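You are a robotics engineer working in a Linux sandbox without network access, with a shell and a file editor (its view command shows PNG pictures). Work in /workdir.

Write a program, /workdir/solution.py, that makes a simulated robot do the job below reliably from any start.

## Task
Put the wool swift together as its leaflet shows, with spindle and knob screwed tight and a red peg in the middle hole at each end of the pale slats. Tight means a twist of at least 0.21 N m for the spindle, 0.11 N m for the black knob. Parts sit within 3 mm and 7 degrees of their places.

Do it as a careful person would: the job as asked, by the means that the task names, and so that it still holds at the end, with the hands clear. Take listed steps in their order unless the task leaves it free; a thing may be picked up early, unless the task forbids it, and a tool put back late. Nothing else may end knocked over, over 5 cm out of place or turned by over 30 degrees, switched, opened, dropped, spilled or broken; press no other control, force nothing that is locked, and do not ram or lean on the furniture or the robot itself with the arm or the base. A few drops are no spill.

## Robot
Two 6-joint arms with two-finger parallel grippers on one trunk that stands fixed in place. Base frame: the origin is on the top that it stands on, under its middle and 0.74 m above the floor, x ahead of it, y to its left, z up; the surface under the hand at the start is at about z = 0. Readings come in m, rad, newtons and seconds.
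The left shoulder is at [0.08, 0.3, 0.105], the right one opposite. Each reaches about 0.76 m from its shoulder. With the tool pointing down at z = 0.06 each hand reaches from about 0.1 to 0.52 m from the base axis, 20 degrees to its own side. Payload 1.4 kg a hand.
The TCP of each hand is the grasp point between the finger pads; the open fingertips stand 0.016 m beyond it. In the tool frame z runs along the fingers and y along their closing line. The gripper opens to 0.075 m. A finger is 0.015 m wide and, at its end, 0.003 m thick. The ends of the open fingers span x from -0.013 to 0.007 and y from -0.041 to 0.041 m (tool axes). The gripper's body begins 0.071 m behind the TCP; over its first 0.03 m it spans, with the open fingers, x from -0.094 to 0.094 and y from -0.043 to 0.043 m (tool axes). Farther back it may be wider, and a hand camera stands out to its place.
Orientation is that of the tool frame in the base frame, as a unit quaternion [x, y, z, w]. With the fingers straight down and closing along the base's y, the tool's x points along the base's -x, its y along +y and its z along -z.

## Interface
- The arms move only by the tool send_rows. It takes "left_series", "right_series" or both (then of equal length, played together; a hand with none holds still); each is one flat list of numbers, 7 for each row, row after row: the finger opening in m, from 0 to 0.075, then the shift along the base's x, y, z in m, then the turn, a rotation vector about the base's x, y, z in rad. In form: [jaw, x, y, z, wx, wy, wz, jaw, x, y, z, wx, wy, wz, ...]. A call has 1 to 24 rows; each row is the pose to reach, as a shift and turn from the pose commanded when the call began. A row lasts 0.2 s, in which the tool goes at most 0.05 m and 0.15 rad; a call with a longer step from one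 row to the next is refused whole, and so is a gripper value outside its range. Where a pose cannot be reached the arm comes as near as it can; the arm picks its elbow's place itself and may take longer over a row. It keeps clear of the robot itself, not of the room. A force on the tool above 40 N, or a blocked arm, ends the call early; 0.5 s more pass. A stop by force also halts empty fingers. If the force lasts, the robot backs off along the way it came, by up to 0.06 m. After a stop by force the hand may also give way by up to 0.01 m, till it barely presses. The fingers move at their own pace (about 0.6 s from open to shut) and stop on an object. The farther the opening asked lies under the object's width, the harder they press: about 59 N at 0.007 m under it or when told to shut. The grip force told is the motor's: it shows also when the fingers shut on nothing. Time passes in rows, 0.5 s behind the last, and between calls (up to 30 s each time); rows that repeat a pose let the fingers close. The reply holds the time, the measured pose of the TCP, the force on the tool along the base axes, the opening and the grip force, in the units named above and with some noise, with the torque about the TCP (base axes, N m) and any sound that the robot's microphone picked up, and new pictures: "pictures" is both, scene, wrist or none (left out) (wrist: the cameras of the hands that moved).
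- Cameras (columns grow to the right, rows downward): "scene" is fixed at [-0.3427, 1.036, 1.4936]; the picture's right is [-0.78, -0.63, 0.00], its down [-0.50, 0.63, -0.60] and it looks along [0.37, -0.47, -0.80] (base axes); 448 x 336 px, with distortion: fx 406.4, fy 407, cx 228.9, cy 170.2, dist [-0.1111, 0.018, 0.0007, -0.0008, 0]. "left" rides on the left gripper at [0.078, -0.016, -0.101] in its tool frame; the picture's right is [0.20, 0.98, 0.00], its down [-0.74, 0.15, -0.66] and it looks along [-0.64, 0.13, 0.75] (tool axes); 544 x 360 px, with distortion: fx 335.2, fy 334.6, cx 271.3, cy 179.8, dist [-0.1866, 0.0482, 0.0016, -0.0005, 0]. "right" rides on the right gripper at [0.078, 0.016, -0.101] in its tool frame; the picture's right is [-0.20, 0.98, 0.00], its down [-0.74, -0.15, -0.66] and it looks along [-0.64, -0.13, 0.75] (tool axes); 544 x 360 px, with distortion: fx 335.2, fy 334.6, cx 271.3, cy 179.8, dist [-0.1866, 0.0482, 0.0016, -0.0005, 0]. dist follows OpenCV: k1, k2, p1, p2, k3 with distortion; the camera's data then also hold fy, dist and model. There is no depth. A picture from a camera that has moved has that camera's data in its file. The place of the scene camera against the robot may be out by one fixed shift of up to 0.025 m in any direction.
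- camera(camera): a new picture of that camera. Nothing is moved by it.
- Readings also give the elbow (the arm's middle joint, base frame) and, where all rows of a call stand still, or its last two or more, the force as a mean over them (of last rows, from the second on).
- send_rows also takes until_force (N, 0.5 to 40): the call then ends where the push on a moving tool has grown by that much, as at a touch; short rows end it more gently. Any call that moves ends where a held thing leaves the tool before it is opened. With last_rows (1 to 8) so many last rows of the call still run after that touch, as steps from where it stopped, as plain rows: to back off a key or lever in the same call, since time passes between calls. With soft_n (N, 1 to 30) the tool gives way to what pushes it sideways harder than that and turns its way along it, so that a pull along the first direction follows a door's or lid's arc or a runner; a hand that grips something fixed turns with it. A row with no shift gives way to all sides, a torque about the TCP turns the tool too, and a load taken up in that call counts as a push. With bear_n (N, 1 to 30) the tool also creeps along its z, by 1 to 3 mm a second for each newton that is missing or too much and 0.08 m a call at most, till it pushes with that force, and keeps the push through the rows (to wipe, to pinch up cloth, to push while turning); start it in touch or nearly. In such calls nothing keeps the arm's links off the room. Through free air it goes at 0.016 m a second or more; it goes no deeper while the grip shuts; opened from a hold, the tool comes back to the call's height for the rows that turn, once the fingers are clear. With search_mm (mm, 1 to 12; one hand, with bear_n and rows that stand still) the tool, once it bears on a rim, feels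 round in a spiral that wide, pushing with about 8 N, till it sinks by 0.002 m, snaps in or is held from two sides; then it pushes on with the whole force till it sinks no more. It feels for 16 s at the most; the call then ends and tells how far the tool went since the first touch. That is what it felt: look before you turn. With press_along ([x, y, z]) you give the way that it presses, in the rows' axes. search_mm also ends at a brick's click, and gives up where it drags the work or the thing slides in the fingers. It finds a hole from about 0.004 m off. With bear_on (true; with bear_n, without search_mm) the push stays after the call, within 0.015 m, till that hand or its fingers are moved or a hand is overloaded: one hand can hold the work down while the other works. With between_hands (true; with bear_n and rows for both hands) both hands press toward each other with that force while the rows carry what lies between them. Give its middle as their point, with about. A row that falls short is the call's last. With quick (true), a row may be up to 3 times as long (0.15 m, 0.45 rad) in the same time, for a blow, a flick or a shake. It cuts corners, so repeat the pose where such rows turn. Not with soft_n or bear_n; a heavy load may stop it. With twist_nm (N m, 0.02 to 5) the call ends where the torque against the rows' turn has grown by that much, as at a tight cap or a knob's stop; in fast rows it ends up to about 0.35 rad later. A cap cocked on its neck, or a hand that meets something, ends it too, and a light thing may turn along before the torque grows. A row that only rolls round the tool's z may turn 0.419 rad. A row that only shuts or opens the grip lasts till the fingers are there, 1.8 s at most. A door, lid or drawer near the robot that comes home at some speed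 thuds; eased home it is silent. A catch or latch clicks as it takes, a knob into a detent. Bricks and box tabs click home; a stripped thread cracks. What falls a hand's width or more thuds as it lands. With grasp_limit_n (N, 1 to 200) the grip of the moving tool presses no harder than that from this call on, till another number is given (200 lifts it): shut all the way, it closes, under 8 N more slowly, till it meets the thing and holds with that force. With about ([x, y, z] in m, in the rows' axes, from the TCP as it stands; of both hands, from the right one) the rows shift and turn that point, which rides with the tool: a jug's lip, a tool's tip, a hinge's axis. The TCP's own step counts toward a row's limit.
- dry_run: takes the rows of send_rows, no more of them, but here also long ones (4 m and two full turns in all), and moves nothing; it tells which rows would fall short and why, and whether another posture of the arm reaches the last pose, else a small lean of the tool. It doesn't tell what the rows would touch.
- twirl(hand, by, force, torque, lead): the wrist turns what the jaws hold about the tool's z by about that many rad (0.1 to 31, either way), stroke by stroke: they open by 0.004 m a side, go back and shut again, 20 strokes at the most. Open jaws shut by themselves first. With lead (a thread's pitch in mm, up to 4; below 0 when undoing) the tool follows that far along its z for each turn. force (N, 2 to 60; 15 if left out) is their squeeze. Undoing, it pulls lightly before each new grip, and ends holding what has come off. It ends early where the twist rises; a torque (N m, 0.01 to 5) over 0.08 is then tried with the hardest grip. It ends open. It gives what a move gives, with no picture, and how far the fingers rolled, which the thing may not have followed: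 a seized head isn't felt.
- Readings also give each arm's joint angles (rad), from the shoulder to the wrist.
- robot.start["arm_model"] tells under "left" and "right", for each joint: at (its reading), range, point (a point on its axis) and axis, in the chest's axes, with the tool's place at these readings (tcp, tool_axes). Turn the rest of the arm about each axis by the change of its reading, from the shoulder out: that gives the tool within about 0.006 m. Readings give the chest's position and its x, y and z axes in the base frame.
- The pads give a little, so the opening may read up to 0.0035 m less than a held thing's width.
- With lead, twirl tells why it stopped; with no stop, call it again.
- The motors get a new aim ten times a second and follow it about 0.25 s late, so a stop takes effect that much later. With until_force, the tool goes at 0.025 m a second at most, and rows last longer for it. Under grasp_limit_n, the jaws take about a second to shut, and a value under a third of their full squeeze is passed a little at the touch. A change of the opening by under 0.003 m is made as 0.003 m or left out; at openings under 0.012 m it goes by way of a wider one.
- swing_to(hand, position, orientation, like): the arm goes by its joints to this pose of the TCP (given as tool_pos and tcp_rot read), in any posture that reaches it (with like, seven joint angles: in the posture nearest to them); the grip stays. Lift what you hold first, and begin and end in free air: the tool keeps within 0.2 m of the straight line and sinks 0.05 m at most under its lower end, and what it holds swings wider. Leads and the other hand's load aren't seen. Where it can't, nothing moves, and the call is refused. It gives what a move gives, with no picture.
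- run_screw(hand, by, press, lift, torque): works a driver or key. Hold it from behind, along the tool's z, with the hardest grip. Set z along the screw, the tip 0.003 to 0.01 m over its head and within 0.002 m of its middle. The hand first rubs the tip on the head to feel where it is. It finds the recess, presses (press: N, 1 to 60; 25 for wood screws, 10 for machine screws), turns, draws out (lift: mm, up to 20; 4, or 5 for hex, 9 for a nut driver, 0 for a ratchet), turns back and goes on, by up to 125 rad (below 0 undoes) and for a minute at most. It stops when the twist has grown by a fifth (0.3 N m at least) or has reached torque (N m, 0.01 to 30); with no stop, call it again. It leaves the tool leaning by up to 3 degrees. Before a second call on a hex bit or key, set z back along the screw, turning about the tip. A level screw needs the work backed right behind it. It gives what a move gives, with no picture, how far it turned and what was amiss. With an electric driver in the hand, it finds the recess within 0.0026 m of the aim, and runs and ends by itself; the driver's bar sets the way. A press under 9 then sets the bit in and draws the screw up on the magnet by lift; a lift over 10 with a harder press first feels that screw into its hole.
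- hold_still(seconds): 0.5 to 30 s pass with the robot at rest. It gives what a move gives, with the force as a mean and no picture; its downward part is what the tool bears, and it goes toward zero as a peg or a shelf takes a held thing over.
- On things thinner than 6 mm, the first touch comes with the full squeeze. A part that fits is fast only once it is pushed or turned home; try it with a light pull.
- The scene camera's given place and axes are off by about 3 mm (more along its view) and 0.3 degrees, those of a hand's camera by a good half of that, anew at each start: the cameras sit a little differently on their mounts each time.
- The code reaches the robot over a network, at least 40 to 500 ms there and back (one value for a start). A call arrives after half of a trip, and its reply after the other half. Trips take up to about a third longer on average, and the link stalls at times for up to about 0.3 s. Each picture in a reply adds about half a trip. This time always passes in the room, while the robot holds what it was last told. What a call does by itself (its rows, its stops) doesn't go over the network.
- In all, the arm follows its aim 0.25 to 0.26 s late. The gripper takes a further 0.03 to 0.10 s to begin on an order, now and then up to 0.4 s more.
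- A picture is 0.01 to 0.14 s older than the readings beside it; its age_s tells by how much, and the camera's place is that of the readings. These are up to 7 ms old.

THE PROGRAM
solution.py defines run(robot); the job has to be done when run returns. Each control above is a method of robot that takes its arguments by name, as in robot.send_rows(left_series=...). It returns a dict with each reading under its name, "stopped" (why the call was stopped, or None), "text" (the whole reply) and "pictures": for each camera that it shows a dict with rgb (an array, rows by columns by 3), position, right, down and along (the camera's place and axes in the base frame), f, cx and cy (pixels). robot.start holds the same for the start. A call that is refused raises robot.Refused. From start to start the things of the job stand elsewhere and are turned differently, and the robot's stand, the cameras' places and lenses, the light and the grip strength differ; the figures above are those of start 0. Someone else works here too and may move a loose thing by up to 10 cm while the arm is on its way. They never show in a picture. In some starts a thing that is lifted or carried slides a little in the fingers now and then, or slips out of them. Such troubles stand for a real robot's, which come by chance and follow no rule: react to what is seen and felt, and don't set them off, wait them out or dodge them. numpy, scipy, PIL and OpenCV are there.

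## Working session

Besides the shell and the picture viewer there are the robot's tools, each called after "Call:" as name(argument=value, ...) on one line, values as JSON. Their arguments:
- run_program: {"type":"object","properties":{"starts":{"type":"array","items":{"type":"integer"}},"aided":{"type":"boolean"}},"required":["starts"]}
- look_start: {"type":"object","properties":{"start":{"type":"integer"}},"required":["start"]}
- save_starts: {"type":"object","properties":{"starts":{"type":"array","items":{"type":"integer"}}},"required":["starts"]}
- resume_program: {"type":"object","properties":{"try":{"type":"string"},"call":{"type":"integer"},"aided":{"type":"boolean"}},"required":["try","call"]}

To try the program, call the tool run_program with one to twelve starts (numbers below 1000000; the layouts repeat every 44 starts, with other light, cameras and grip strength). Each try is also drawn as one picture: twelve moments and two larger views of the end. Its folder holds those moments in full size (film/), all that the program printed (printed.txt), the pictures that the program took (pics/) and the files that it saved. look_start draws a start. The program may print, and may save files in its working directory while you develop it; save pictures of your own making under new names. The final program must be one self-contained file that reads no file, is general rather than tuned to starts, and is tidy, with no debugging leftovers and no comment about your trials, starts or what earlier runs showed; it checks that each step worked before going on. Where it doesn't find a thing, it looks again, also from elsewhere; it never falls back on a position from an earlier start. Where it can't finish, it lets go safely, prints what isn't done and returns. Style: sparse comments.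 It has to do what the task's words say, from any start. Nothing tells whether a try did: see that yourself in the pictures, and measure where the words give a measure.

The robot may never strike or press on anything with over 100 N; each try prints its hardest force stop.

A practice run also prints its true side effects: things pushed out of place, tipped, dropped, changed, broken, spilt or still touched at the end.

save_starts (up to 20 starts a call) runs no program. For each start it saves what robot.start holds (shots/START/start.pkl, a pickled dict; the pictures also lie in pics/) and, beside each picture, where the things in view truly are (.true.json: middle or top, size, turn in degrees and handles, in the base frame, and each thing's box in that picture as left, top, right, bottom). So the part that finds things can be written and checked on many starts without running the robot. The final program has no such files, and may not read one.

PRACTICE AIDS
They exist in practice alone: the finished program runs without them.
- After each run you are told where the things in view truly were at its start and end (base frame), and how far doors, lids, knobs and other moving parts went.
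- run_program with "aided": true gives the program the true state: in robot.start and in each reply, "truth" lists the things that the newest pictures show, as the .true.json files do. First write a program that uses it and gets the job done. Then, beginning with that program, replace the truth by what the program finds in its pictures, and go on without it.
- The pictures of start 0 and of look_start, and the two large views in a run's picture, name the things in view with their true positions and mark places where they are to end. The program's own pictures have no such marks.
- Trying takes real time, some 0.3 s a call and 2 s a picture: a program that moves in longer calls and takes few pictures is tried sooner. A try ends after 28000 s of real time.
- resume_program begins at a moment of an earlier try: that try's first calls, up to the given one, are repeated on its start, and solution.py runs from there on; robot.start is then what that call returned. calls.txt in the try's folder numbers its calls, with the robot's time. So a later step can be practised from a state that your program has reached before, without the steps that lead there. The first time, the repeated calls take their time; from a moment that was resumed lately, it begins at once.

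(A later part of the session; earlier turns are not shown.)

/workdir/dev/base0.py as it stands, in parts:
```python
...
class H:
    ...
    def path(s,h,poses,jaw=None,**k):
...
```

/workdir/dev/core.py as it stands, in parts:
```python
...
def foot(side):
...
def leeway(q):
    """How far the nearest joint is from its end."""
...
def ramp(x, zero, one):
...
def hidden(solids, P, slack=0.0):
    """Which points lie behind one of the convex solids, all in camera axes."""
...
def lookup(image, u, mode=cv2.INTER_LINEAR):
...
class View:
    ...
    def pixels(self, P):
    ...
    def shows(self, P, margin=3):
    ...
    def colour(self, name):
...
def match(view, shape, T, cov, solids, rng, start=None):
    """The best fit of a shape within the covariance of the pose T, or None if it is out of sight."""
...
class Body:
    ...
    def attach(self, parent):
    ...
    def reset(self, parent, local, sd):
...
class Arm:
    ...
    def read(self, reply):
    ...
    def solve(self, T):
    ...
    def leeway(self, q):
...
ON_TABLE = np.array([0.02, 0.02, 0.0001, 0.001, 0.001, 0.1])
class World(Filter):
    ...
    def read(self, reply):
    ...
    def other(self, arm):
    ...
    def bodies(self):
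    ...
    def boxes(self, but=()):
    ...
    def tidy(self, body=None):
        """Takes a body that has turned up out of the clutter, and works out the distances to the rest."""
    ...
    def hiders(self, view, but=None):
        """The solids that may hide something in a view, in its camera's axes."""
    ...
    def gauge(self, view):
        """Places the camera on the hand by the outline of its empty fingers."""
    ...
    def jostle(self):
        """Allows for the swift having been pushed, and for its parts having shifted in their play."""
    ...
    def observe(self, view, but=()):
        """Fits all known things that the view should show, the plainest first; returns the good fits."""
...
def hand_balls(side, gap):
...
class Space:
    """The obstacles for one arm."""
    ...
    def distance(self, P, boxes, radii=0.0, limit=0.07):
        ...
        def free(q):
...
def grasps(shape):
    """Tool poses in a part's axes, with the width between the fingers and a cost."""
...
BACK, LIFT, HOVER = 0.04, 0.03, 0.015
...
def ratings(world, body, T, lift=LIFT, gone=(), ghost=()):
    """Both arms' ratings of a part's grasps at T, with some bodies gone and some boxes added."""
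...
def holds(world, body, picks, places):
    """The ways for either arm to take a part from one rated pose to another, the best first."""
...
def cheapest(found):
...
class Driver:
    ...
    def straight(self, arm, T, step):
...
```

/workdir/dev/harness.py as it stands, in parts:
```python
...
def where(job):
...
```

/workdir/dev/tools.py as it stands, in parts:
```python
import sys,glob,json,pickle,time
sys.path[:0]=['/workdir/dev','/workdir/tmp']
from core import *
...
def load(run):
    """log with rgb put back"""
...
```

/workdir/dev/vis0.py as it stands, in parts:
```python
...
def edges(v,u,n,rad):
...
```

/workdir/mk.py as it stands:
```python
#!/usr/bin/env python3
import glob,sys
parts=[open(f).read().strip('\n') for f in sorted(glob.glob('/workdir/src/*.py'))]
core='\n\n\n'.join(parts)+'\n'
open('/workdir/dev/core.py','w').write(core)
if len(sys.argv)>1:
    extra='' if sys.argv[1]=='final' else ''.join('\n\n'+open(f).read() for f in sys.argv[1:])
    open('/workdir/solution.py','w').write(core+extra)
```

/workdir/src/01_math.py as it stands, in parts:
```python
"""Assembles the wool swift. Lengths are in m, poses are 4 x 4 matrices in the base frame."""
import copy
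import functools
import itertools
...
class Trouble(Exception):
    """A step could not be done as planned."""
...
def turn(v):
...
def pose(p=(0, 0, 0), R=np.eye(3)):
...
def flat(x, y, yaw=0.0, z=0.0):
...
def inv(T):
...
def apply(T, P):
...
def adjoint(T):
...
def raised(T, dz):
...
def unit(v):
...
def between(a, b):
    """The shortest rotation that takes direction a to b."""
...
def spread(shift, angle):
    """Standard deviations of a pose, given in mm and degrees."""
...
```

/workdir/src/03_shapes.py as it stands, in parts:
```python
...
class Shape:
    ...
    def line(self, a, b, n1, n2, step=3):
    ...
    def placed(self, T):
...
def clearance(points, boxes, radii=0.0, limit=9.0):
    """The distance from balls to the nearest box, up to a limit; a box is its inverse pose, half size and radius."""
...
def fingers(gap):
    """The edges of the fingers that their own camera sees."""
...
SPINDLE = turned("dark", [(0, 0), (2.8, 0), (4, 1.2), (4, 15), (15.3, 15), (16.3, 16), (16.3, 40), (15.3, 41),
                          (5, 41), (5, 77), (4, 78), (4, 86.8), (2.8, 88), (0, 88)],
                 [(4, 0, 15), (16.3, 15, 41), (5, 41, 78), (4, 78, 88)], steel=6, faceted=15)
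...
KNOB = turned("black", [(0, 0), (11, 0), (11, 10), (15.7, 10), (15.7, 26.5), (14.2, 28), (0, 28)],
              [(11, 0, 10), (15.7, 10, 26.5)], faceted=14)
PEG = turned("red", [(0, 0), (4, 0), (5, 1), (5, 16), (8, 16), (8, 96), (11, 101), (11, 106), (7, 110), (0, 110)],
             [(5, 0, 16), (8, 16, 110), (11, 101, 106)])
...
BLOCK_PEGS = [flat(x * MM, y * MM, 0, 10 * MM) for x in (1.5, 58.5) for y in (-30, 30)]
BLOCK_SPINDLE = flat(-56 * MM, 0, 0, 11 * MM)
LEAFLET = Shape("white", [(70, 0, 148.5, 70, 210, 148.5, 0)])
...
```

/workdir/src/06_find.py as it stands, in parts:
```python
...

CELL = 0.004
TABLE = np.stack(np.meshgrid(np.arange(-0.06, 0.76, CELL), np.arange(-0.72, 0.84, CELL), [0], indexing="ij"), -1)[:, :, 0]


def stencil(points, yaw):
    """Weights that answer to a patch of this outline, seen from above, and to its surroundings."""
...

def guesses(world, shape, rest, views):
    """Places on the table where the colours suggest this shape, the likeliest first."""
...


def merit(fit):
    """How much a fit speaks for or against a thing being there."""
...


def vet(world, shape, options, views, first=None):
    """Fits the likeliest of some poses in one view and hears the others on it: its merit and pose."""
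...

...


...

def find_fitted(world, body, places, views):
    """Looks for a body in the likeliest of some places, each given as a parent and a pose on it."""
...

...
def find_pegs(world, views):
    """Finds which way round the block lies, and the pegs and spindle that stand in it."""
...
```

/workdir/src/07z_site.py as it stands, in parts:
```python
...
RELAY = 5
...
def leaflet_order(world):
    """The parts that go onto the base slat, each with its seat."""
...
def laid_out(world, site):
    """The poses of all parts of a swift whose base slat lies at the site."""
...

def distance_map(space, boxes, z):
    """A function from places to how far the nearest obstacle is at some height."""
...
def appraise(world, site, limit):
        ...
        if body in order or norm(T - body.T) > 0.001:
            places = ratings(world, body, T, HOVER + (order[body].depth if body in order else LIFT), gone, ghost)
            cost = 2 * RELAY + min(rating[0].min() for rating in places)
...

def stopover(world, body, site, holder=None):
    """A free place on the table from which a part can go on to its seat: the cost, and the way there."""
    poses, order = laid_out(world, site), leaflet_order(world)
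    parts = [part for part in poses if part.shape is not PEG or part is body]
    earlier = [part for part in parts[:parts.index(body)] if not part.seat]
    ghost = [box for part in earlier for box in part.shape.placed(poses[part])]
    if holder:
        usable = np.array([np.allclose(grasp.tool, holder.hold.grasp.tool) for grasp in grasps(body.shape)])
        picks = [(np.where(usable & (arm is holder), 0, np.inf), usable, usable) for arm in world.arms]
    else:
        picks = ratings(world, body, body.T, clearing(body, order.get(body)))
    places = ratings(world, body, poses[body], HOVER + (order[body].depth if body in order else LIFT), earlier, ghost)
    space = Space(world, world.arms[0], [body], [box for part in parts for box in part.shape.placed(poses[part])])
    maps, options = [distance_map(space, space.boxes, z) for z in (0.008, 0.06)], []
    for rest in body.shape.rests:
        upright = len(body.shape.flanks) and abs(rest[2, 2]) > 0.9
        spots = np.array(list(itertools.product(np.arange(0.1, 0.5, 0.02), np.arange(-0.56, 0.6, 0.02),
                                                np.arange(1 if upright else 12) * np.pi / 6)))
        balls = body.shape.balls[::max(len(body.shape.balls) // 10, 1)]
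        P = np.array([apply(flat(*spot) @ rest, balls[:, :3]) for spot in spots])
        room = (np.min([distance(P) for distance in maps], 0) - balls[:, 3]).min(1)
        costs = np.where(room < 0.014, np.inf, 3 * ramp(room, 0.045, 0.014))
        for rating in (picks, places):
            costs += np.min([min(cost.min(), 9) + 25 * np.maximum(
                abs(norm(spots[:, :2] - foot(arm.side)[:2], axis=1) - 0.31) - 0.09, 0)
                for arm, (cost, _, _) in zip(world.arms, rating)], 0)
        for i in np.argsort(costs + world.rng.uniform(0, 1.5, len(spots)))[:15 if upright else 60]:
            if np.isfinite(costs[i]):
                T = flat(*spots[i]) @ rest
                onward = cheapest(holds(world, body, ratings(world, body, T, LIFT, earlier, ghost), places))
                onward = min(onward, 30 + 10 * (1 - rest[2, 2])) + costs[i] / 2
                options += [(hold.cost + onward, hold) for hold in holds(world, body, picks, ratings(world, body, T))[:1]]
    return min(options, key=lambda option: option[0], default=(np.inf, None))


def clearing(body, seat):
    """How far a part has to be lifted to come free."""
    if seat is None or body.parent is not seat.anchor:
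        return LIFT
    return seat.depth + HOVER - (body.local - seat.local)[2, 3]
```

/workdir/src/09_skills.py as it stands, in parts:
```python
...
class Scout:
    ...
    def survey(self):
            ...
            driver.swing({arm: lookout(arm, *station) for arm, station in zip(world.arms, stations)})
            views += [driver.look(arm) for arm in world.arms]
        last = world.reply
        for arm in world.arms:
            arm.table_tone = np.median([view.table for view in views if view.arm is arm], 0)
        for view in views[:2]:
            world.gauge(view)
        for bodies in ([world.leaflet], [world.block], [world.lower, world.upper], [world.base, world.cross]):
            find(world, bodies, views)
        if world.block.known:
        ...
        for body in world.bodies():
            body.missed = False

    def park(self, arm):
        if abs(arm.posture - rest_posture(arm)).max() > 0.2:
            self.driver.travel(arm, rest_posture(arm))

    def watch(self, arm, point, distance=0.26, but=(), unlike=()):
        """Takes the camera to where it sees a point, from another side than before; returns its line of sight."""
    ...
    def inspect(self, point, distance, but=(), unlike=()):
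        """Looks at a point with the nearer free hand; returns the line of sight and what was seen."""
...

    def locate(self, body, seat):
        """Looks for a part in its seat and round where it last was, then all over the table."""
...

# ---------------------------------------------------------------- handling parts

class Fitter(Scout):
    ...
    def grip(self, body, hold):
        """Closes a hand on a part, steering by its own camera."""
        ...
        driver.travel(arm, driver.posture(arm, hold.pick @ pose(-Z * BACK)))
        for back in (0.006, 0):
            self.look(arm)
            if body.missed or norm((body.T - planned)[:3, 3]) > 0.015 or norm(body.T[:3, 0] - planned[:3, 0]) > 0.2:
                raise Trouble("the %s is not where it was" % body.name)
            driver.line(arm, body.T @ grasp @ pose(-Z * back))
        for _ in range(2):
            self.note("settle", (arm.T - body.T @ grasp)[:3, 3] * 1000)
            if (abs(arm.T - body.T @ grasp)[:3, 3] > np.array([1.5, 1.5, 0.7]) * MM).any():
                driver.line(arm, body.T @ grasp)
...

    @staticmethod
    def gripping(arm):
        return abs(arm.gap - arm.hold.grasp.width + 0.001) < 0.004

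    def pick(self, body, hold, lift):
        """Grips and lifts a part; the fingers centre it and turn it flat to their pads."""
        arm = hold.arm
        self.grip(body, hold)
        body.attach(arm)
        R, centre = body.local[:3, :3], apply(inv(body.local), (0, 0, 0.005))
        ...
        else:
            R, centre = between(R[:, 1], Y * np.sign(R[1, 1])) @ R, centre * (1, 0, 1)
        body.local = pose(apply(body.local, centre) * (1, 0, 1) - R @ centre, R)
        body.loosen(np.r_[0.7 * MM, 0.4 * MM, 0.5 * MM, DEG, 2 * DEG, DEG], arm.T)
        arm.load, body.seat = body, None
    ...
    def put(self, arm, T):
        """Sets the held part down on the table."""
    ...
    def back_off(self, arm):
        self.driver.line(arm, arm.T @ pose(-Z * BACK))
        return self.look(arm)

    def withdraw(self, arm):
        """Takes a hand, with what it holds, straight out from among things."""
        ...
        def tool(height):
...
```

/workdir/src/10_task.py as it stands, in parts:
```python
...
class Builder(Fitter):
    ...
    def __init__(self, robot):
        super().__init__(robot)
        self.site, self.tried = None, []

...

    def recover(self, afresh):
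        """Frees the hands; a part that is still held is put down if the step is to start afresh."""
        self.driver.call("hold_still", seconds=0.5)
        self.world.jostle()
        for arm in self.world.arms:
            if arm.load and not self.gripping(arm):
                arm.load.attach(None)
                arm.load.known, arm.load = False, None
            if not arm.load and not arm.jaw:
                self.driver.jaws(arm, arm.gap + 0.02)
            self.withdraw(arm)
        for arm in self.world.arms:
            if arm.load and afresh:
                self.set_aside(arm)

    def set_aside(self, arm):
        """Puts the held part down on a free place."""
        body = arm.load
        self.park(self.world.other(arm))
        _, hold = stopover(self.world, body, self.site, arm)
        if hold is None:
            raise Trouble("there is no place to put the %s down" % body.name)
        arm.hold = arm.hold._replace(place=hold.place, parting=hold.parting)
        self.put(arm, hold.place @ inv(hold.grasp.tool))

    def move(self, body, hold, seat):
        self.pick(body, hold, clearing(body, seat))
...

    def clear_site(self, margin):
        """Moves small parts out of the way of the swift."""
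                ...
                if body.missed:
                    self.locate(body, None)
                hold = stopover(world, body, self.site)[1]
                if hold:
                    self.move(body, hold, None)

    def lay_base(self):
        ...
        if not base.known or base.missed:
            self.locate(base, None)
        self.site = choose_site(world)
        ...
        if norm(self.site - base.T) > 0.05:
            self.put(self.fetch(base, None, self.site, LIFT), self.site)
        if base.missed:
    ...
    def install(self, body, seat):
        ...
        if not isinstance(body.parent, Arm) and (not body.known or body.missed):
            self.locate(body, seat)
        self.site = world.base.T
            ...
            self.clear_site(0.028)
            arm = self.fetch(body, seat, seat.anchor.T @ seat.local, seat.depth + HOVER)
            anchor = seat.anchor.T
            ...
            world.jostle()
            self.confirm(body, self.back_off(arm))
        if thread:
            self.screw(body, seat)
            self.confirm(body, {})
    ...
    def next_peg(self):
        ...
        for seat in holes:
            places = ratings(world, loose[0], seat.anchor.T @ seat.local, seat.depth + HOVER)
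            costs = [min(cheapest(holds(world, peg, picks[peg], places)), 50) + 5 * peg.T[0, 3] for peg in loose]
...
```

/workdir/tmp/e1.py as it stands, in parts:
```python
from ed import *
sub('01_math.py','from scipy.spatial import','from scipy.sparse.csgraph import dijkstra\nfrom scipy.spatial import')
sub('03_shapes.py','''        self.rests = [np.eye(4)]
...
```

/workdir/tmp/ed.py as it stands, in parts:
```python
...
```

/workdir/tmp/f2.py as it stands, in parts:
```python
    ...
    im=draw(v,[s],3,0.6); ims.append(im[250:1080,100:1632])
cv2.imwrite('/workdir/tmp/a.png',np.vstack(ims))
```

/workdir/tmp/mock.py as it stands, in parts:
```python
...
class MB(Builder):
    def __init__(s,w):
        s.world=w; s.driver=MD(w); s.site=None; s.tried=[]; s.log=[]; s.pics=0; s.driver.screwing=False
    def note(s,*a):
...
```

```bash
cd /workdir && cat > tmp/e2.py <<'EOF'
import sys; sys.path.insert(0,'/workdir/tmp')
from ed import *
span('06_find.py','def guesses(','def merit(','''def guesses(world, shape, rest, views, height=0.0):
    """Places at some height over the table where the colours suggest this shape, the likeliest first."""
    points = apply(rest, shape.edges[shape.edges[:, 13] > 0, :3])
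    points = points[points[:, 2] < 0.05]
    size = np.ptp(points, axis=0)[:2]
    yaws = np.arange(0, np.pi, 0.02 / size.max()) if size.max() > 1.3 * size.min() else [0]
    stencils = [(yaw, stencil(points, yaw)) for yaw in (np.arange(-2, 3) * 0.04 if shape is LEAFLET else yaws)]
    found = []
    for view in views:
        P = apply(inv(view.T), TABLE + Z * (height + points[:, 2].mean() * (shape is not LEAFLET)))
        seen = view.shows(P) & (lookup(view.open, view.pixels(P) / 4) > 0.9)
        if not seen.any():
            continue
        crop = tuple(slice(i.min(), i.max() + 1) for i in np.nonzero(seen))
        P, seen = P[crop], seen[crop]
        tint = lookup(view.colour(shape.colour), view.pixels(P)) * seen
        for body in world.bodies():
            behind = 2 if body.shape.colour == shape.colour else 1
            tint[tint > 0.2] *= ~hidden(body.shape.solids @ inv(body.T) @ view.T, behind * P[tint > 0.2])
        image = ((tint - 0.4) * seen).astype(np.float32)
        scores = np.array([cv2.filter2D(image, -1, weights, borderType=cv2.BORDER_CONSTANT) for _, weights in stencils])
        best = scores.max(0)
        found += [(best[i, j], view, flat(*TABLE[crop][i, j, :2], stencils[scores[:, i, j].argmax()][0]))
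                  for i, j in zip(*np.nonzero((best == cv2.dilate(best, np.ones((9, 9)))) & (best > 0.28)))]
    return [guess[1:] for guess in sorted(found, key=lambda guess: -guess[0])]


def propped(world, shape, T):
    """The pose T on the table, raised and tilted so that the shape lies on top of the known things."""
    centres, middle, lifts = apply(T, shape.balls[:, :3]), shape.middle(T), np.arange(0, 0.08, 0.002)
    touching = clearance(centres + lifts[:, None, None] * Z, world.boxes(), shape.balls[:, 3], 0.01) < 0
    needed = (touching * (lifts[:, None] + 0.002)).max(0) - (centres[:, 2] - shape.balls[:, 3])
    slopes = np.array(list(itertools.product(np.arange(-25, 26) * 0.025, repeat=2)))
    heights = (needed - slopes @ (centres - middle)[:, :2].T).max(1)
    best = np.argmin(heights + 0.003 * norm(slopes, axis=1))
    return pose(middle + Z * max(heights[best], 0), between(Z, unit(np.r_[-slopes[best], 1]))) @ pose(-middle) @ T


''')
span('06_find.py','def vet(','def find_fitted(','''def vet(world, shape, options, views, first=None, level=True):
    """Fits the likeliest of some poses in one view and hears the others on it: its merit and pose."""
    def fit(view, T, sd):
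        A, relative = adjoint(pose(R=T[:3, :3].T)), inv(view.T) @ T
        B = adjoint(inv(relative))
        cov = A @ np.diag(np.square(sd if level else sd + ASKEW)) @ A.T
        cov += B @ view.doubt @ B.T * (0.2 if view is first else 2)
        return match(view, shape, relative, cov, world.hiders(view), world.rng)

    T, score = options[0], 0
    if first:
        best = max((fit(first, T, np.array([0.006, 0.006, 0.001, 0.01, 0.01, 0.12])) for T in options), key=merit)
        if merit(best) <= 0:
            return 0, None
        T, score = first.T @ best.T, merit(best)
        if level:
            nearest = min(options, key=lambda option: norm(option - T))
            spot = first.T[:3, 3] + (T - first.T)[:3, 3] * (nearest - first.T)[2, 3] / (T - first.T)[2, 3]
            T = pose(spot, between(T[:3, :3] @ nearest[2, :3], Z) @ T[:3, :3])
    return score + sum(merit(fit(view, T, spread(1.5, 1.5))) for view in views if view is not first), T


def candidates(world, shapes, rest, height, views, near, reach):
    """The well-founded poses of shapes of one outline that lie in one way at about one height."""
    tried, turns = [], 1 if abs(rest[2, 2]) > 0.9 else 2 if shapes[0] is PEG or not len(shapes[0].flanks) else 12
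    for view, T in guesses(world, shapes[0], rest, views, height):
        close = [good for spot, good in tried if norm(spot - T[:3, 3]) < 0.03]
        if any(close) or len(close) > 1 or len(tried) > 30 or near is not None and norm(T[:2, 3] - near) > reach:
            continue
        options = [T @ flat(0, 0, 2 * np.pi * k / turns) @ rest for k in range(turns)]
        if height:
            lying, options = shapes[0].middle(options[0]), [propped(world, shapes[0], T) for T in options]
            if not max(0.004, height - 0.016) < (shapes[0].middle(options[0]) - lying)[2] < height + 0.016:
                continue
        results = [(*vet(world, shape, options, views, view, not height), shape) for shape in shapes]
        tried.append((T[:3, 3], max(score for score, _, _ in results) > 0.8))
        yield from ((score - 0.5 * bool(height), T, shape, bool(height)) for score, T, shape in results if score > 0.8)


def find(world, bodies, views, near=None, reach=9.0, fallen=False):
    """Looks for those of the bodies, all of one outline, whose place is not known; fallen ones may lie anyhow."""
    missing = [body for body in bodies if not body.known]
    if not missing:
        return
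    shapes = list(dict.fromkeys(body.shape for body in missing))
    ways = itertools.product(shapes[0].rests, (0, 0.015, 0.04, 0.065)) if fallen else [(shapes[0].rests[0], 0)]
    found = [entry for rest, height in ways for entry in candidates(world, shapes, rest, height, views, near, reach)]
    found.sort(key=lambda entry: (near is not None and 8 * norm(entry[1][:2, 3] - near)) - entry[0])
    world.verdicts = found  # dev
    for _, T, shape, askew in found:
        body = next((body for body in missing if body.shape is shape and not body.known), None)
        overlap = -clearance(apply(T, shape.balls[:, :3]), world.boxes(), shape.balls[:, 3], 0).mean()
        if body and (overlap < 0.002 or shape is LEAFLET):
            body.reset(None, T, ON_TABLE + (askew or shape is SPINDLE) * ASKEW)
            world.tidy(body)


def overturned(world, view, body):
    """The pose of a slat or knob if it looks more like lying the other way up, else None."""
    middle = pose(Z * (body.shape.edges[:, 2].max() / 2))
    poses = [body.T, body.T @ middle @ pose(R=turn(X * np.pi)) @ inv(middle)]
    fits = [match(view, body.shape, inv(view.T) @ T, np.diag(spread(0.5, 0.5) ** 2), world.hiders(view, body), world.rng)
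            for T in poses]
    upright, inverted = (fit.support if fit else 0 for fit in fits)
    world.flip = upright, inverted  # dev
    return poses[1] if inverted > upright + 0.06 else None


''')
sub('06_find.py','CELL = 0.004\n','CELL = 0.004\nASKEW = spread(4, 4)\n')

# site
sub('07z_site.py','def distance_map(','''def seatings(world, body, T, seat, gone=(), ghost=()):
    """The ratings for fitting a part; the knob has to be held from above for its first turn."""
    places = ratings(world, body, T, HOVER + (seat.depth if seat else HOVER), gone, ghost)
    for costs, tools, _ in places:
        costs[(tools[:, 2, 2] > -0.9) & (body.shape is KNOB)] = np.inf
    return places


def distance_map(''')
sub('07z_site.py','places = ratings(world, body, T, HOVER + (order[body].depth if body in order else LIFT), gone, ghost)','places = seatings(world, body, T, order.get(body), gone, ghost)')
span('07z_site.py','def stopover(',None,'''def stopover(world, body, site, holder=None):
    """A free place on the table from which a part can go on to its seat: the cost, and the way there."""
    poses, order, shape = laid_out(world, site), leaflet_order(world), body.shape
    parts = [part for part in poses if part.shape is not PEG or part is body]
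    earlier = [part for part in parts[:parts.index(body)] if not part.seat]
    ghost = [box for part in earlier for box in part.shape.placed(poses[part])]
    if holder:
        usable = np.array([np.allclose(grasp.tool, holder.hold.grasp.tool) for grasp in grasps(shape)])
        picks = [(np.where(usable & (arm is holder), 0, np.inf), usable, usable) for arm in world.arms]
    else:
        picks = ratings(world, body, body.T, clearing(world, body))
    places = seatings(world, body, poses[body], order.get(body), earlier, ghost)
    space = Space(world, world.arms[0], [body], [box for part in parts for box in part.shape.placed(poses[part])])
    maps, options = [distance_map(space, space.boxes, z) for z in (0.008, 0.06)], []
    for release in shape.rests + shape.tips:
        rest = max(shape.rests, key=lambda rest: rest[2, :3] @ release[2, :3])
        if release is not shape.rests[0] and (body.T[2, 2] > 0.9 or rest[2, 2] < body.T[2, 2] - 0.3):
            continue
        upright = len(shape.flanks) and abs(release[2, 2]) > 0.9
        spots = np.array(list(itertools.product(np.arange(0.1, 0.5, 0.02), np.arange(-0.56, 0.6, 0.02),
                                                np.arange(1 if upright else 12) * np.pi / 6)))
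        balls = shape.balls[::max(len(shape.balls) // 10, 1)]
        P = np.array([apply(flat(*spot) @ release, balls[:, :3]) for spot in spots])
        room = (np.min([distance(P) for distance in maps], 0) - balls[:, 3]).min(1)
        costs = np.where(room < 0.014, np.inf, 3 * ramp(room, 0.045, 0.014)) + 6 * (rest is not release)
        for rating in (picks, places):
            costs += np.min([min(cost.min(), 9) + 25 * np.maximum(
                abs(norm(spots[:, :2] - foot(arm.side)[:2], axis=1) - 0.31) - 0.09, 0)
                for arm, (cost, _, _) in zip(world.arms, rating)], 0)
        wanted = 15 if upright else 40
        for i in np.argsort(costs + world.rng.uniform(0, 1.5, len(spots)))[:5 * wanted]:
            spot = flat(*spots[i])
            ways = holds(world, body, picks, ratings(world, body, spot @ release)) if np.isfinite(costs[i]) else []
            if ways:
                onward = cheapest(holds(world, body, ratings(world, body, spot @ rest, LIFT, earlier, ghost), places))
                options.append((ways[0].cost + min(onward, 30 + 10 * (1 - rest[2, 2])) + costs[i] / 2, ways[0]))
                wanted -= 1
            if not wanted:
                break
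    return min(options, key=lambda option: option[0], default=(np.inf, None))


def open_seats(world, shape):
    """The seats that a part of this shape could be in by now."""
    return [seat for part, seat in leaflet_order(world).items()
            if part.shape is shape and (seat.anchor.seat or seat.anchor is world.base)]


def clearing(world, body):
    """How far a part has to be lifted to come free."""
    offsets = [((inv(seat.anchor.T @ seat.local) @ body.T)[:3, 3], seat.depth) for seat in open_seats(world, body.shape)]
    return max([LIFT] + [depth + HOVER - offset[2] for offset, depth in offsets
                         if norm(offset[:2]) < 0.005 and offset[2] > -0.005])
''')

# skills
span('09_skills.py','            views += [driver.look(arm) for arm in world.arms]\n','        for bodies in ([world.leaflet]','''            views += [driver.look(arm) for arm in world.arms]
            if len(views) == 2:
                for view in views:
                    world.gauge(view)
        last = world.reply
        for arm in world.arms:
            arm.table_tone = np.median([view.table for view in views if view.arm is arm], 0)
''')
sub('09_skills.py','''            body.missed = False

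    def park(''','''            body.missed = False
        for body in (world.block, world.base, *leaflet_order(world)):
            if not body.known and body.shape is not PEG:
                with contextlib.suppress(Trouble):
                    self.locate(body)

    def park(''')
sub('01_math.py','import copy\n','import contextlib\nimport copy\n')
span('09_skills.py','    def locate(','# ---------------------------------------------------------------- handling parts','''    def locate(self, body):
        """Looks for a part round where it last was, then all over the table; a closer look has to bear it out."""
        world, views, sights = self.world, [], []
        last = body.T[:3, 3] * (1, 1, 0)
        near = last[:2] if last.any() else None
        spots = [last] * 3 * bool(last.any()) + sorted(
            (np.array([x, y, 0]) for x in (0.15, 0.42) for y in np.arange(-0.55, 0.7, 0.2)),
            key=lambda spot: norm(spot - (last if last.any() else world.block.T[:3, 3])))
        places = [(world.block, hole) for hole in {PEG: BLOCK_PEGS, SPINDLE: [BLOCK_SPINDLE]}.get(body.shape, [])]
        places += [(seat.anchor, raised(seat.local, height))
                   for seat in open_seats(world, body.shape) for height in (0, 0.005, 0.009)]

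        def search(spot, distance, unlike, near, reach):
            sight, _ = self.inspect(spot, distance, [body], unlike)
            if sight is not None:
                body.known = False
                sights.append(sight)
                views.append(self.view)
                find_fitted(world, body, places, views[-2:])
                find(world, [body], views[-2:], near, reach, True)
                self.note("search", body.name, body.known, body.T[:3, 3] * 1000, body.T[2, :3], [round(v[0], 1) for v in world.verdicts[:5]])
            return body.known

        body.known = False
        for spot in spots:
            if search(spot, 0.34, sights * (spot is last), near, 9):
                middle = body.shape.middle(body.T)
                if search(middle, 0.22, sights[-1:], middle[:2], 0.08):
                    if body is world.block:
                        find_pegs(world, views)
                    world.observe(views[-1])
                    body.missed = False
                    return
        raise Trouble("the %s is nowhere to be seen" % body.name)


''')
span('09_skills.py','        for back in (0.006, 0):','        for _ in range(2):\n            self.note("settle"','''        for back in (0.006, 0):
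            self.look(arm)
            if body.missed or norm((body.T - planned)[:3, 3]) > 0.015 or norm(body.T[:3, 0] - planned[:3, 0]) > 0.2:
                raise Trouble("the %s is not where it was" % body.name)
            if back:
                self.check_grasp(arm, body, body.T @ grasp)
            driver.line(arm, body.T @ grasp @ pose(-Z * back))
''')
sub('09_skills.py','''    @staticmethod
    def gripping(arm):''','''    def check_grasp(self, arm, body, tool):
        """Makes sure from close by that a part lies the way up that was thought, with room for the fingers."""
        world = self.world
        if body.parent is None and (body.shape is KNOB or not len(body.shape.flanks)):
            other_way = overturned(world, self.view, body)
            self.note("flip", body.name, np.array(world.flip))
            if other_way is not None:
                body.reset(None, other_way, spread(1, 1))
                raise Trouble("the %s lies the other way up" % body.name)
        postures = self.driver.straight(arm, tool, 0.01)
        if Space(world, arm, [body]).room(postures, hand_balls(arm.side, arm.jaw), False, -0.01).min() < -0.001:
            raise Trouble("there is no room for the fingers at the %s" % body.name)

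    @staticmethod
    def gripping(arm):''')
sub('09_skills.py','''    def pick(self, body, hold, lift):
        """Grips and lifts a part; the fingers centre it and turn it flat to their pads."""
        arm = hold.arm
        self.grip(body, hold)
''','''    def pick(self, body, hold):
        """Grips and lifts a part; the fingers centre it and turn it flat to their pads."""
        arm, lift = hold.arm, clearing(self.world, body)
        self.grip(body, hold)
''')
sub('09_skills.py','''        else:
            R, centre = between(R[:, 1], Y * np.sign(R[1, 1])) @ R, centre * (1, 0, 1)
''','''        else:
            across = 1 + np.argmax(abs(R[1, 1:]))
            R, centre[across] = between(R[:, across], Y * np.sign(R[1, across])) @ R, 0.009 * (across == 2)
''')
sub('09_skills.py','''        self.back_off(arm)

    def let_go(''','''        body.missed = body not in self.back_off(arm)

    def let_go(''')
sub('09_skills.py','''        self.driver.line(arm, arm.T @ pose(-Z * BACK))
''','''        ways = [arm.T @ pose(-Z * BACK * share) for share in (1, 0.75, 0.5, 0.25, 0)]
        self.driver.line(arm, next((T for T in ways if arm.leeway(arm.solve(T)) > 0.04), arm.T))
''')

# task
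span('10_task.py','    def recover(','    def set_aside(','''    def recover(self, afresh):
        """Frees the hands and finds what has fallen; a held part is put down if the step is to start afresh."""
        world = self.world
        self.driver.call("hold_still", seconds=0.5)
        world.jostle()
        for arm in world.arms:
            if arm.load and not self.gripping(arm):
                arm.load.attach(None)
                self.fallen.append(arm.load)
                arm.load.known, arm.load = False, None
            if not arm.load and not arm.jaw:
                self.driver.jaws(arm, max(arm.gap + 0.015, arm.hold.parting))
        for arm in sorted(world.arms, key=lambda arm: bool(arm.load)):
            self.withdraw(arm)
            if world.other(arm).load:
                self.park(arm)
        for arm in world.arms:
            if arm.load and afresh:
                self.set_aside(arm)
        while self.fallen:
            self.locate(self.fallen.pop())

''')
sub('10_task.py','self.site, self.tried = None, []','self.site, self.tried, self.fallen = None, [], []')
span('10_task.py','    def move(','    def clear_site(','''    def move(self, body, hold):
        self.pick(body, hold)
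        self.put(hold.arm, hold.place @ inv(hold.grasp.tool))

    def fetch(self, body, seat):
        """Gets a part into a hand that can take it to its seat or the site, by way of other places if need be."""
        world = self.world
        for _ in range(6):
            if isinstance(body.parent, Arm):
                return body.parent
            if not body.known or body.missed:
                self.locate(body)
            places = seatings(world, body, seat.anchor.T @ seat.local if seat else self.site, seat)
            ways = [hold._replace(cost=hold.cost + sum(
                1.5 for arm, tool in self.tried if arm is hold.arm and np.allclose(tool, hold.grasp.tool)))
                for hold in holds(world, body, ratings(world, body, body.T, clearing(world, body)), places)]
            ways.sort(key=lambda hold: hold.cost)
            cost, detour = stopover(world, body, self.site) if cheapest(ways) > RELAY else (np.inf, None)
            self.note("fetch", body.name, cheapest(ways), cost)
            if cost + 2 < cheapest(ways):
                self.move(body, detour)
            elif ways:
                self.note("hold", ways[0].arm.name, ways[0].grasp.tool[:3, 3] * 1000, np.arctan2(ways[0].grasp.tool[0, 2], -ways[0].grasp.tool[2, 2]), ways[0].gap)
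                self.tried.append((ways[0].arm, ways[0].grasp.tool))
                self.pick(body, ways[0])
            else:
                body.missed = True
                break
        raise Trouble("the %s cannot be taken to its place" % body.name)

''')
sub('10_task.py','''                    self.locate(body, None)
                hold = stopover(world, body, self.site)[1]
                if hold:
                    self.move(body, hold, None)''','''                    self.locate(body)
                hold = stopover(world, body, self.site)[1]
                if hold:
                    self.move(body, hold)''')
sub('10_task.py','self.locate(base, None)','self.locate(base)')
sub('10_task.py','self.put(self.fetch(base, None, self.site, LIFT), self.site)','self.put(self.fetch(base, None), self.site)')
sub('10_task.py','self.locate(body, seat)','self.locate(body)')
sub('10_task.py','arm = self.fetch(body, seat, seat.anchor.T @ seat.local, seat.depth + HOVER)','arm = self.fetch(body, seat)')
sub('10_task.py','places = ratings(world, loose[0], seat.anchor.T @ seat.local, seat.depth + HOVER)','places = seatings(world, loose[0], seat.anchor.T @ seat.local, seat)')
EOF
python3 tmp/e2.py && sed -i 's/def move(s,b,h,seat): s.log.append(.relay .+b.name); super().move(b,h,seat)/def move(s,b,h): s.log.append("relay "+b.name); super().move(b,h)\n    def check_grasp(s,*a): pass\n    def locate(s,b):\n        s.log.append("locate "+b.name); b.missed=False/; s/s.site=None; s.tried=\[\];/s.site=None; s.tried=[]; s.fallen=[];/' tmp/mock.py && ./mk.py && cat tmp/d1.py tmp/tw.py && ls runs | tr '\n' ' '
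```

```text
import sys; sys.path.insert(0,'/workdir/dev')
from tools import *
import os; os.chdir('/workdir')
from lay import things
NM={'base slat':'threaded base slat','cross slat':'dark cross slat','lower pale slat':'pale swift slat','upper pale slat':'pale swift slat','spindle':'spindle','knob':'black knob','disc':'bearing disc','peg':'red peg','block':'peg block','leaflet':'wool swift leaflet'}
def errs(w,s):
    T=things(s); o=[]
    for b in w.nodes:
        if not isinstance(b,Body) or not b.shape: continue
        if not b.known: o.append(b.name[:3]+':MISSING'); continue
        c=apply(b.T,(0,0,0.044) if b is w.spindle else (0.097*np.cos(.468),0,0.097*np.sin(.468)) if b is w.leaflet else (0,0,0))
        m=[t for t in T if t['name']==NM[b.name] and not (b is w.lower and t['tilt']) and not(b is w.upper and not t['tilt'])]
        e=min([norm(c[:2]-t['centre'][:2]) for t in m],default=np.nan)
        o.append(f"{b.name[:3]}:{e*1000:.0f}")
    return ' '.join(o)
def survey(run,s,verbose=True):
    L=load(run); w=World(L[0][2]); V=[]; t0=time.time()
    for n,k,r in L:
        if 'left_tool_pos' in r: w.read(r)
        for a in w.arms:
            if a.name in r['pictures']:
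                v=w.develop(a,r['pictures'][a.name])
                if len(V)<4: w.gauge(v)
                V.append(v)
    V=V[2:]
    def rep(bs):
        t=time.time(); w.verdicts=[]; find(w,bs,V)
        if verbose: print('  ',bs[0].name,f'{time.time()-t:.1f}s',[(round(float(sc),1),(T[:2,3]*1000).astype(int).tolist(),int(sh is bs[0].shape)) for sc,T,sh in w.verdicts])
    for bs in ([w.leaflet],[w.block],[w.lower,w.upper],[w.base,w.cross]): rep(bs)
    if w.block.known:
        for p,T in zip(w.pegs,BLOCK_PEGS): p.reset(w.block,T,spread(0.3,0.5))
    for v in V: w.read(v.reply); v.seen=w.observe(v)
    for v in V: w.read(v.reply); w.situate(v)
    for bs in (w.discs,[w.knob],[w.spindle]): rep(bs)
    t=time.time(); w.clutter=survey_clutter(w,V)
    print(s,f'{t-t0:.0f}+{time.time()-t:.1f}s',errs(w,s))
    return w,V
if __name__=='__main__':
  for s in sys.argv[1:]:
    w,V=survey(f'runs/010_start{s}',int(s))
    cv2.imwrite('tmp/a.png',mont([draw(v,v.fits.values(),1) for v in V[:9]],3))
import sys; sys.path.insert(0,'/workdir/dev')
from tools import *
import os; os.chdir('/workdir')
from lay import things
def truth_world(s):
    w=World(pickle.load(open(f'shots/{s}/start.pkl','rb'))); T=things(s); w.trace=[]
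    for a in w.arms: a.q=rest_posture(a); a.shift(0)
    by=lambda n:[t for t in T if t['name']==n]
    F=lambda t,z=0:flat(*t['centre'][:2],t['yaw']*DEG,z); sd=spread(1,1)
    for t in by('threaded base slat'): w.base.reset(None,F(t),sd)
    for t in by('dark cross slat'): w.cross.reset(None,F(t),sd)
    for t in by('pale swift slat'): (w.upper if t['tilt']>90 else w.lower).reset(None,F(t),sd)
    for t,b in zip(by('bearing disc'),w.discs): b.reset(None,F(t),sd)
    for t in by('black knob'): w.knob.reset(None,F(t),sd)
    P=by('red peg'); c=np.mean([t['centre'] for t in P],0); yaw=(P[0]['yaw']-90)*DEG
    w.block.reset(None,flat(c[0],c[1],yaw)@flat(-0.03,0),sd)
    for p,h in zip(w.pegs,BLOCK_PEGS): p.reset(w.block,h,sd)
    for t in by('spindle'):
        if t['tilt']>45: w.spindle.reset(None,F(t)@flat(-0.016,0)@SPINDLE.rests[0],sd)
        else: w.spindle.reset(w.block,BLOCK_SPINDLE,sd)
    L=by('wool swift leaflet')
    x,y=(L[0]['centre'][:2] if L else (0.64,c[1]+0.28))
    w.leaflet.reset(None,flat(x-0.097,y)@LEAFLET.rests[0],sd)
    w.heights=np.zeros(TABLE[::2,::2].shape[:2])
    for t in T:
        if 'reel' in t['name'] or 'column' in t['name']: w.heights[norm(TABLE[::2,::2,:2]-t['centre'][:2],axis=2)<0.022]=t['size'][2]+0.01
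    w.tidy(); return w
def sketch(w,site,size=330):
    im=np.full((size*82//156,size,3),255,np.uint8); k=size/1.56
    px=lambda P:np.round(np.c_[(0.84-P[:,1])*k,(0.76-P[:,0])*k]*8).astype(np.int32)
    def poly(shape,T,col,fill=True):
        for b in shape.boxes:
            if b[6]>0 and abs(T[2,2])>0.9: cv2.circle(im,tuple(px(apply(T,b[None,:3]))[0]),int(b[3]*k*8),col,-1,cv2.LINE_AA,3); continue
            h=cv2.convexHull(px(apply(T,b[:3]+b[3:6]*np.array(list(itertools.product((-1,1),repeat=3))))))
            cv2.fillConvexPoly(im,h,col,cv2.LINE_AA,3) if fill else cv2.polylines(im,[h],True,col,1,cv2.LINE_AA,3)
    C={'dark':(30,60,110),'pale':(120,200,230),'white':(200,200,200),'black':(0,0,0),'red':(0,0,255)}
    poly(STAND,np.eye(4),(150,150,150))
    for p in TABLE[::2,::2][w.heights>0]: cv2.circle(im,tuple(px(p[None])[0]),8,(0,200,0),-1,8,3)
    for b in [w.block]+[b for b in w.bodies() if b is not w.block]: poly(b.shape,b.T,C[b.shape.colour],b is not w.base)
    if site is not None:
        for b,T in laid_out(w,site).items():
            if not len(b.shape.flanks): poly(b.shape,T,(255,0,0) if b.shape.colour=='dark' else (255,0,255),False)
    return im
def report(w,site):
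    poses,order,gone,ghost,o=laid_out(w,site),leaflet_order(w),[],[],[]
    for b,T in poses.items():
        pl=ratings(w,b,T,HOVER+(order[b].depth if b in order else LIFT),gone,ghost)
        H=sorted([h for c in (w.pegs if b.shape is PEG else [b]) if c.known for h in holds(w,b,ratings(w,c,c.T,LIFT,gone,ghost),pl)],key=lambda h:h.cost)
        o.append(b.name[:2]+(f'{H[0].arm.name[0]}{H[0].cost:.1f}' if H else '?' if not b.known else '--' if np.isfinite(min(r[0].min() for r in pl)) else 'XX'))
        ghost,gone=ghost+b.shape.placed(T),gone+[b]*(b.shape is not PEG)
    return ' '.join(o)
if __name__=='__main__':
    ims=[]; S=[int(a) for a in sys.argv[1:]] or [s for s in range(44) if s!=23]
    for s in S:
        w=truth_world(s); t=time.time(); site=choose_site(w); t=time.time()-t
        way=[b.name[:3] for b,v in in_the_way(w,np.array([(*site[:2,3],heading(site))])).items() if v[0]]
        print(s,f'{t:.0f}s n{len(w.trace)} ({site[0,3]*1000:.0f},{site[1,3]*1000:.0f},{heading(site)/DEG:.0f}) {min(c for _,_,c in w.trace):.0f}',report(w,site),way,flush=True)
        ims.append(sketch(w,site))
    cv2.imwrite(f'tmp/site{S[0]}.png',mont(ims,4,labels=[str(s) for s in S]))
002_start1 005_start1 006_start0 007_start1 008_start1 008_start2 009_start1 010_start11 010_start16 010_start20 010_start21 010_start25 010_start27 010_start3 010_start38 010_start40 010_start9 011_start3 012_start3 013_start3 014_start3 015_start3 016_start3 017_start3 018_start3 019_start3 020_start3 021_start3 022_start3 023_start1 023_start21 023_start3 023_start8 024_start3 
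```

```bash
cd /workdir && sed -i 's/tried, turns = \[\], 1 if abs(rest\[2, 2\]) > 0.9 else/tried, turns = [], 1 if abs(rest[2, 2]) > 0.8 else/' src/06_find.py && ./mk.py && sed -i 's/for sc,T,sh in w.verdicts/for sc,T,sh,_ in w.verdicts/; s/w,V=survey(f.runs\/010_start{s}.,int(s))/w,V=survey(f"runs\/010_start{s}",int(s),False)/' tmp/d1.py && (OMP_NUM_THREADS=1 python3 tmp/d1.py 11 16 20 21 25 > tmp/o1.txt 2>&1 & OMP_NUM_THREADS=1 python3 tmp/d1.py 27 3 38 40 9 > tmp/o2.txt 2>&1; wait; cat tmp/o1.txt tmp/o2.txt)
```

```text
11 14+0.4s bas:1 cro:1 low:2 upp:2 spi:2 kno:2 dis:2 dis:3 peg:1 peg:2 peg:1 peg:1 blo:1 lea:nan
16 14+0.5s bas:2 cro:4 low:4 upp:4 spi:1 kno:3 dis:1 dis:4 peg:2 peg:2 peg:58 peg:59 blo:nan lea:nan
20 12+0.6s bas:1 cro:2 low:1 upp:1 spi:5 kno:5 dis:5 dis:3 peg:4 peg:4 peg:5 peg:4 blo:4 lea:10
21 11+0.5s bas:6 cro:14 low:MISSING upp:MISSING spi:4 kno:7 dis:4 dis:10 peg:2 peg:3 peg:60 peg:61 blo:nan lea:8
25 12+0.4s bas:1 cro:2 low:1 upp:1 spi:3 kno:2 dis:1 dis:2 peg:1 peg:1 peg:2 peg:2 blo:1 lea:nan
27 18+0.6s bas:2 cro:2 low:2 upp:2 spi:4 kno:MISSING dis:2 dis:2 peg:1 peg:2 peg:56 peg:56 blo:nan lea:nan
3 14+0.5s bas:1 cro:3 low:4 upp:5 spi:3 kno:5 dis:1 dis:4 peg:3 peg:3 peg:3 peg:3 blo:2 lea:5
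38 18+0.3s bas:5 cro:169 low:4 upp:MISSING spi:MISSING kno:9 dis:7 dis:6 peg:7 peg:7 peg:7 peg:7 blo:7 lea:nan
40 12+0.5s bas:9 cro:13 low:MISSING upp:16 spi:1 kno:2 dis:6 dis:4 peg:5 peg:3 peg:3 peg:3 blo:nan lea:8
9 12+0.4s bas:2 cro:3 low:3 upp:3 spi:4 kno:2 dis:3 dis:2 peg:3 peg:3 peg:4 peg:3 blo:nan lea:nan
```

```bash
cd /workdir && export OMP_NUM_THREADS=1 && (timeout 560 python3 tmp/mock.py 0 1 2 3 4 5 6 7 > tmp/o1.txt 2>&1 & timeout 560 python3 tmp/mock.py 8 9 10 11 21 32 43 22 > tmp/o2.txt 2>&1; wait; cat tmp/o1.txt tmp/o2.txt | cut -c1-420)
```

```text
0 ok 31s rows 3042 pics 128 ['5strokes', 'T:the upper pale slat does not sit right', 'noview', '11strokes', 'noview']
1 ok 30s rows 3023 pics 126 ['noview', '5strokes', 'T:the upper pale slat does not sit right', 'noview', '11strokes', 'noview']
2 ok 37s rows 2966 pics 121 ['5strokes', 'noview', '11strokes', 'noview', 'T:there is no free way for the right arm']
3 ok 40s rows 3028 pics 121 ['5strokes', 'noview', '11strokes', 'noview']
4 ok 28s rows 3225 pics 134 ['5strokes', 'T:the upper pale slat does not sit right', '11strokes', 'noview']
5 FAIL there is no free way for the left arm 58s rows 2752 pics 112 ['5strokes', 'T:the upper pale slat does not sit right', '12strokes', 'T:there is no free way for the left arm', 'T:there is no place to put the peg down', 'T:there is no free way for the left arm', 'T:there is no place to put the peg down', 'T:there is no free way for the left arm', 'T:there is no place to put the peg down', 'T:there is no free way 
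6 ok 30s rows 2906 pics 119 ['5strokes', 'noview', '11strokes', 'noview']
7 ok 35s rows 3194 pics 124 ['10strokes', 'noview', '11strokes', 'noview']
8 FAIL there is no free way for the right arm 60s rows 3097 pics 131 ['relay spindle', '5strokes', 'T:the upper pale slat does not sit right', 'noview', '12strokes', 'noview', 'T:there is no free way for the right arm', 'T:there is no place to put the peg down', 'T:there is no free way for the right arm', 'T:there is no place to put the peg down', 'T:there is no free way for the right arm', 'T:there is no place to pu
9 ok 33s rows 3052 pics 124 ['noview', '5strokes', '11strokes']
10 ok 35s rows 2848 pics 115 ['5strokes', 'noview', '11strokes', 'noview']
11 ok 37s rows 3199 pics 129 ['relay spindle', '5strokes', 'noview', 'T:the upper pale slat does not sit right', 'noview', '11strokes', 'noview']
21 FAIL there is no free way for the right arm 36s rows 62 pics 3 ['relay disc', 'T:there is no free way for the right arm']
32 FAIL there is no free way for the right arm 58s rows 2555 pics 99 ['relay spindle', '10strokes', 'noview', 'T:there is no free way for the left arm', '11strokes', 'T:there is no free way for the right arm', 'T:there is no place to put the peg down', 'T:there is no free way for the right arm', 'T:there is no place to put the peg down', 'T:there is no free way for the right arm', 'T:there is no place to put the peg 
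43 FAIL the spindle cannot be taken to its place 68s rows 214 pics 16 ['T:the spindle cannot be taken to its place', 'locate spindle', 'T:the spindle cannot be taken to its place', 'locate spindle', 'T:the spindle cannot be taken to its place', 'locate spindle', 'T:the spindle cannot be taken to its place', 'locate spindle', 'T:the spindle cannot be taken to its place', 'locate spindle', 'T:the spindle cannot be take
22 ok 22s rows 2849 pics 114 ['noview', '5strokes', 'noview', '11strokes', 'noview']
```

```bash
cd /workdir && export OMP_NUM_THREADS=1 && mkdir -p tmp/old && python3 - <<'EOF'
import glob
open('/workdir/tmp/old/core.py','w').write('\n\n\n'.join(open(f).read() for f in sorted(glob.glob('/workdir/bak/src02/*.py'))))
s=open('/workdir/dev/tools.py').read().replace("sys.path[:0]=['/workdir/dev','/workdir/tmp']","sys.path[:0]=['/workdir/tmp/old','/workdir/tmp']")
open('/workdir/tmp/old/tools.py','w').write(s)
s=open('/workdir/tmp/d1.py').read().replace("'/workdir/dev'","'/workdir/tmp/old'")
open('/workdir/tmp/old/d1.py','w').write(s)
EOF
(python3 tmp/old/d1.py 21 27 38 40 > tmp/o1.txt 2>&1 & V=1 python3 tmp/mock.py 5 21 > tmp/o2.txt 2>&1; wait; cat tmp/o1.txt; cut -c1-150 tmp/o2.txt | grep -v '^Trying' | head -90)
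```

```text
21 10+0.4s bas:9 cro:19 low:MISSING upp:MISSING spi:1 kno:1 dis:3 dis:12 peg:3 peg:3 peg:56 peg:58 blo:nan lea:13
27 14+0.5s bas:2 cro:2 low:2 upp:2 spi:4 kno:MISSING dis:2 dis:2 peg:1 peg:2 peg:56 peg:56 blo:nan lea:nan
38 13+0.3s bas:3 cro:4 low:2 upp:MISSING spi:MISSING kno:5 dis:3 dis:5 peg:3 peg:3 peg:3 peg:3 blo:3 lea:nan
40 12+0.5s bas:8 cro:12 low:13 upp:16 spi:3 kno:5 dis:3 dis:2 peg:4 peg:3 peg:2 peg:2 blo:nan lea:7
   site [272.5 225. ] 52.5
   fetch base slat 0.4676605120817849 inf
   hold left [33.   0.  18.5] 0.0 0.054000000000000006
   fetch cross slat 0.19967619326934202 inf
   hold left [33.   0.  18.5] 0.0 0.054000000000000006
   watch right 1.7063859400508161 [ 0.526  0.728 -0.44 ] 0.3379999999996721
   placed cross slat [ 0.  0. -2.] 1.9090959104164224e-06 90.0
   fetch spindle 1.0068028275297345 inf
   hold left [-2.364  0.    65.643] 0.3 0.03
   watch right 1.8243313047571674 [ 0.293  0.738 -0.608] 0.3899999999996216
   start thread 18
   watch left 1.094342154128773 [ 0.651  0.093 -0.754] 0.23999999999976704
   placed spindle [-0. -0.  0.] 0.0 -133.13240312354824
   fetch disc 0.32526572816074995 inf
   hold left [-2.384  0.    18.061] 0.2 0.06
   watch right 2.429012676575282 [ 0.32   0.839 -0.44 ] 0.337999999999672
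   placed disc [-0.  0. -2.] 8.537736462515939e-07 -30.00000000000003
   fetch lower pale slat 0.4032403302596624 inf
   hold left [30.914  0.    19.291] 0.2 0.054000000000000006
   watch right 3.4072563143240573 [ 0.526  0.728 -0.44 ] 0.38999999999962154
   placed lower pale slat [ 0.    -0.    -1.496] 0.0 45.0
   fetch upper pale slat 1.4879704067681603 inf
   hold left [28.522  0.    19.592] 0.4 0.054000000000000006
   watch right 1.6618078180528857 [ 0.092  0.894 -0.44 ] 0.3379999999996721
   placed upper pale slat [-0.    -0.    -3.496] 0.0 89.99999999999999
   TROUBLE the upper pale slat does not sit right
   fetch upper pale slat 0.20572010158908205 inf
   hold left [30.914  0.    19.291] 0.2 0.054000000000000006
   watch right 1.6618468251412843 [ 0.092  0.894 -0.44 ] 0.3379999999996721
   placed upper pale slat [ 0.  0. -2.] 8.537736462515939e-07 89.99999999999999
   fetch disc 3.323385821631407 inf
   hold left [-4.673  0.    17.853] 0.4 0.06
   watch right 2.412180073625052 [ 0.092  0.894 -0.44 ] 0.33799999999967206
   placed disc [ 0. -0. -2.] 0.0 -30.000000000000036
   fetch knob 0.5883956139357049 inf
   hold left [-1.589  0.    26.841] 0.2 0.052000000000000005
   watch right 2.054012676575283 [ 0.32   0.839 -0.44 ] 0.337999999999672
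   start thread 19
   watch left 1.1124780073090206 [ 0.728 -0.314 -0.609] 0.23999999999976712
   placed knob [ 0.281 -0.004  0.   ] 0.6966378656609916 56.1399518714085
   fetch peg 1.4013524427162176 inf
   hold left [ 1.045  0.    56.705] -0.55 0.036000000000000004
   TROUBLE there is no free way for the left arm
   watch right 2.918384011296699 [ 0.526  0.728 -0.44 ] 0.4679999999995459
   placed peg [-0.     0.    -0.021] 0.0 -150.0
   fetch peg 2.511947916705993 inf
   hold left [ 1.045  0.    43.705] -0.55 0.036000000000000004
   TROUBLE there is no free way for the left arm
   TROUBLE there is no free way for the left arm
   TROUBLE there is no place to put the peg down
   TROUBLE there is no free way for the left arm
   TROUBLE there is no place to put the peg down
   TROUBLE there is no free way for the left arm
   TROUBLE there is no place to put the peg down
   TROUBLE there is no free way for the left arm
5 FAIL there is no free way for the left arm 53s rows 2752 pics 112 ['5strokes', 'T:the upper pale slat does not sit right', '12strokes', 'T:there is 
   site [185.  112.5] 14.999999999999998
   TROUBLE there is no free way for the right arm
   TROUBLE there is no free way for the right arm
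   TROUBLE there is no free way for the right arm
   TROUBLE there is no free way for the right arm
   TROUBLE there is no free way for the right arm
   TROUBLE there is no free way for the right arm
   TROUBLE there is no free way for the right arm
   TROUBLE there is no free way for the right arm
21 FAIL there is no free way for the right arm 34s rows 62 pics 3 ['relay disc', 'T:there is no free way for the right arm']
```

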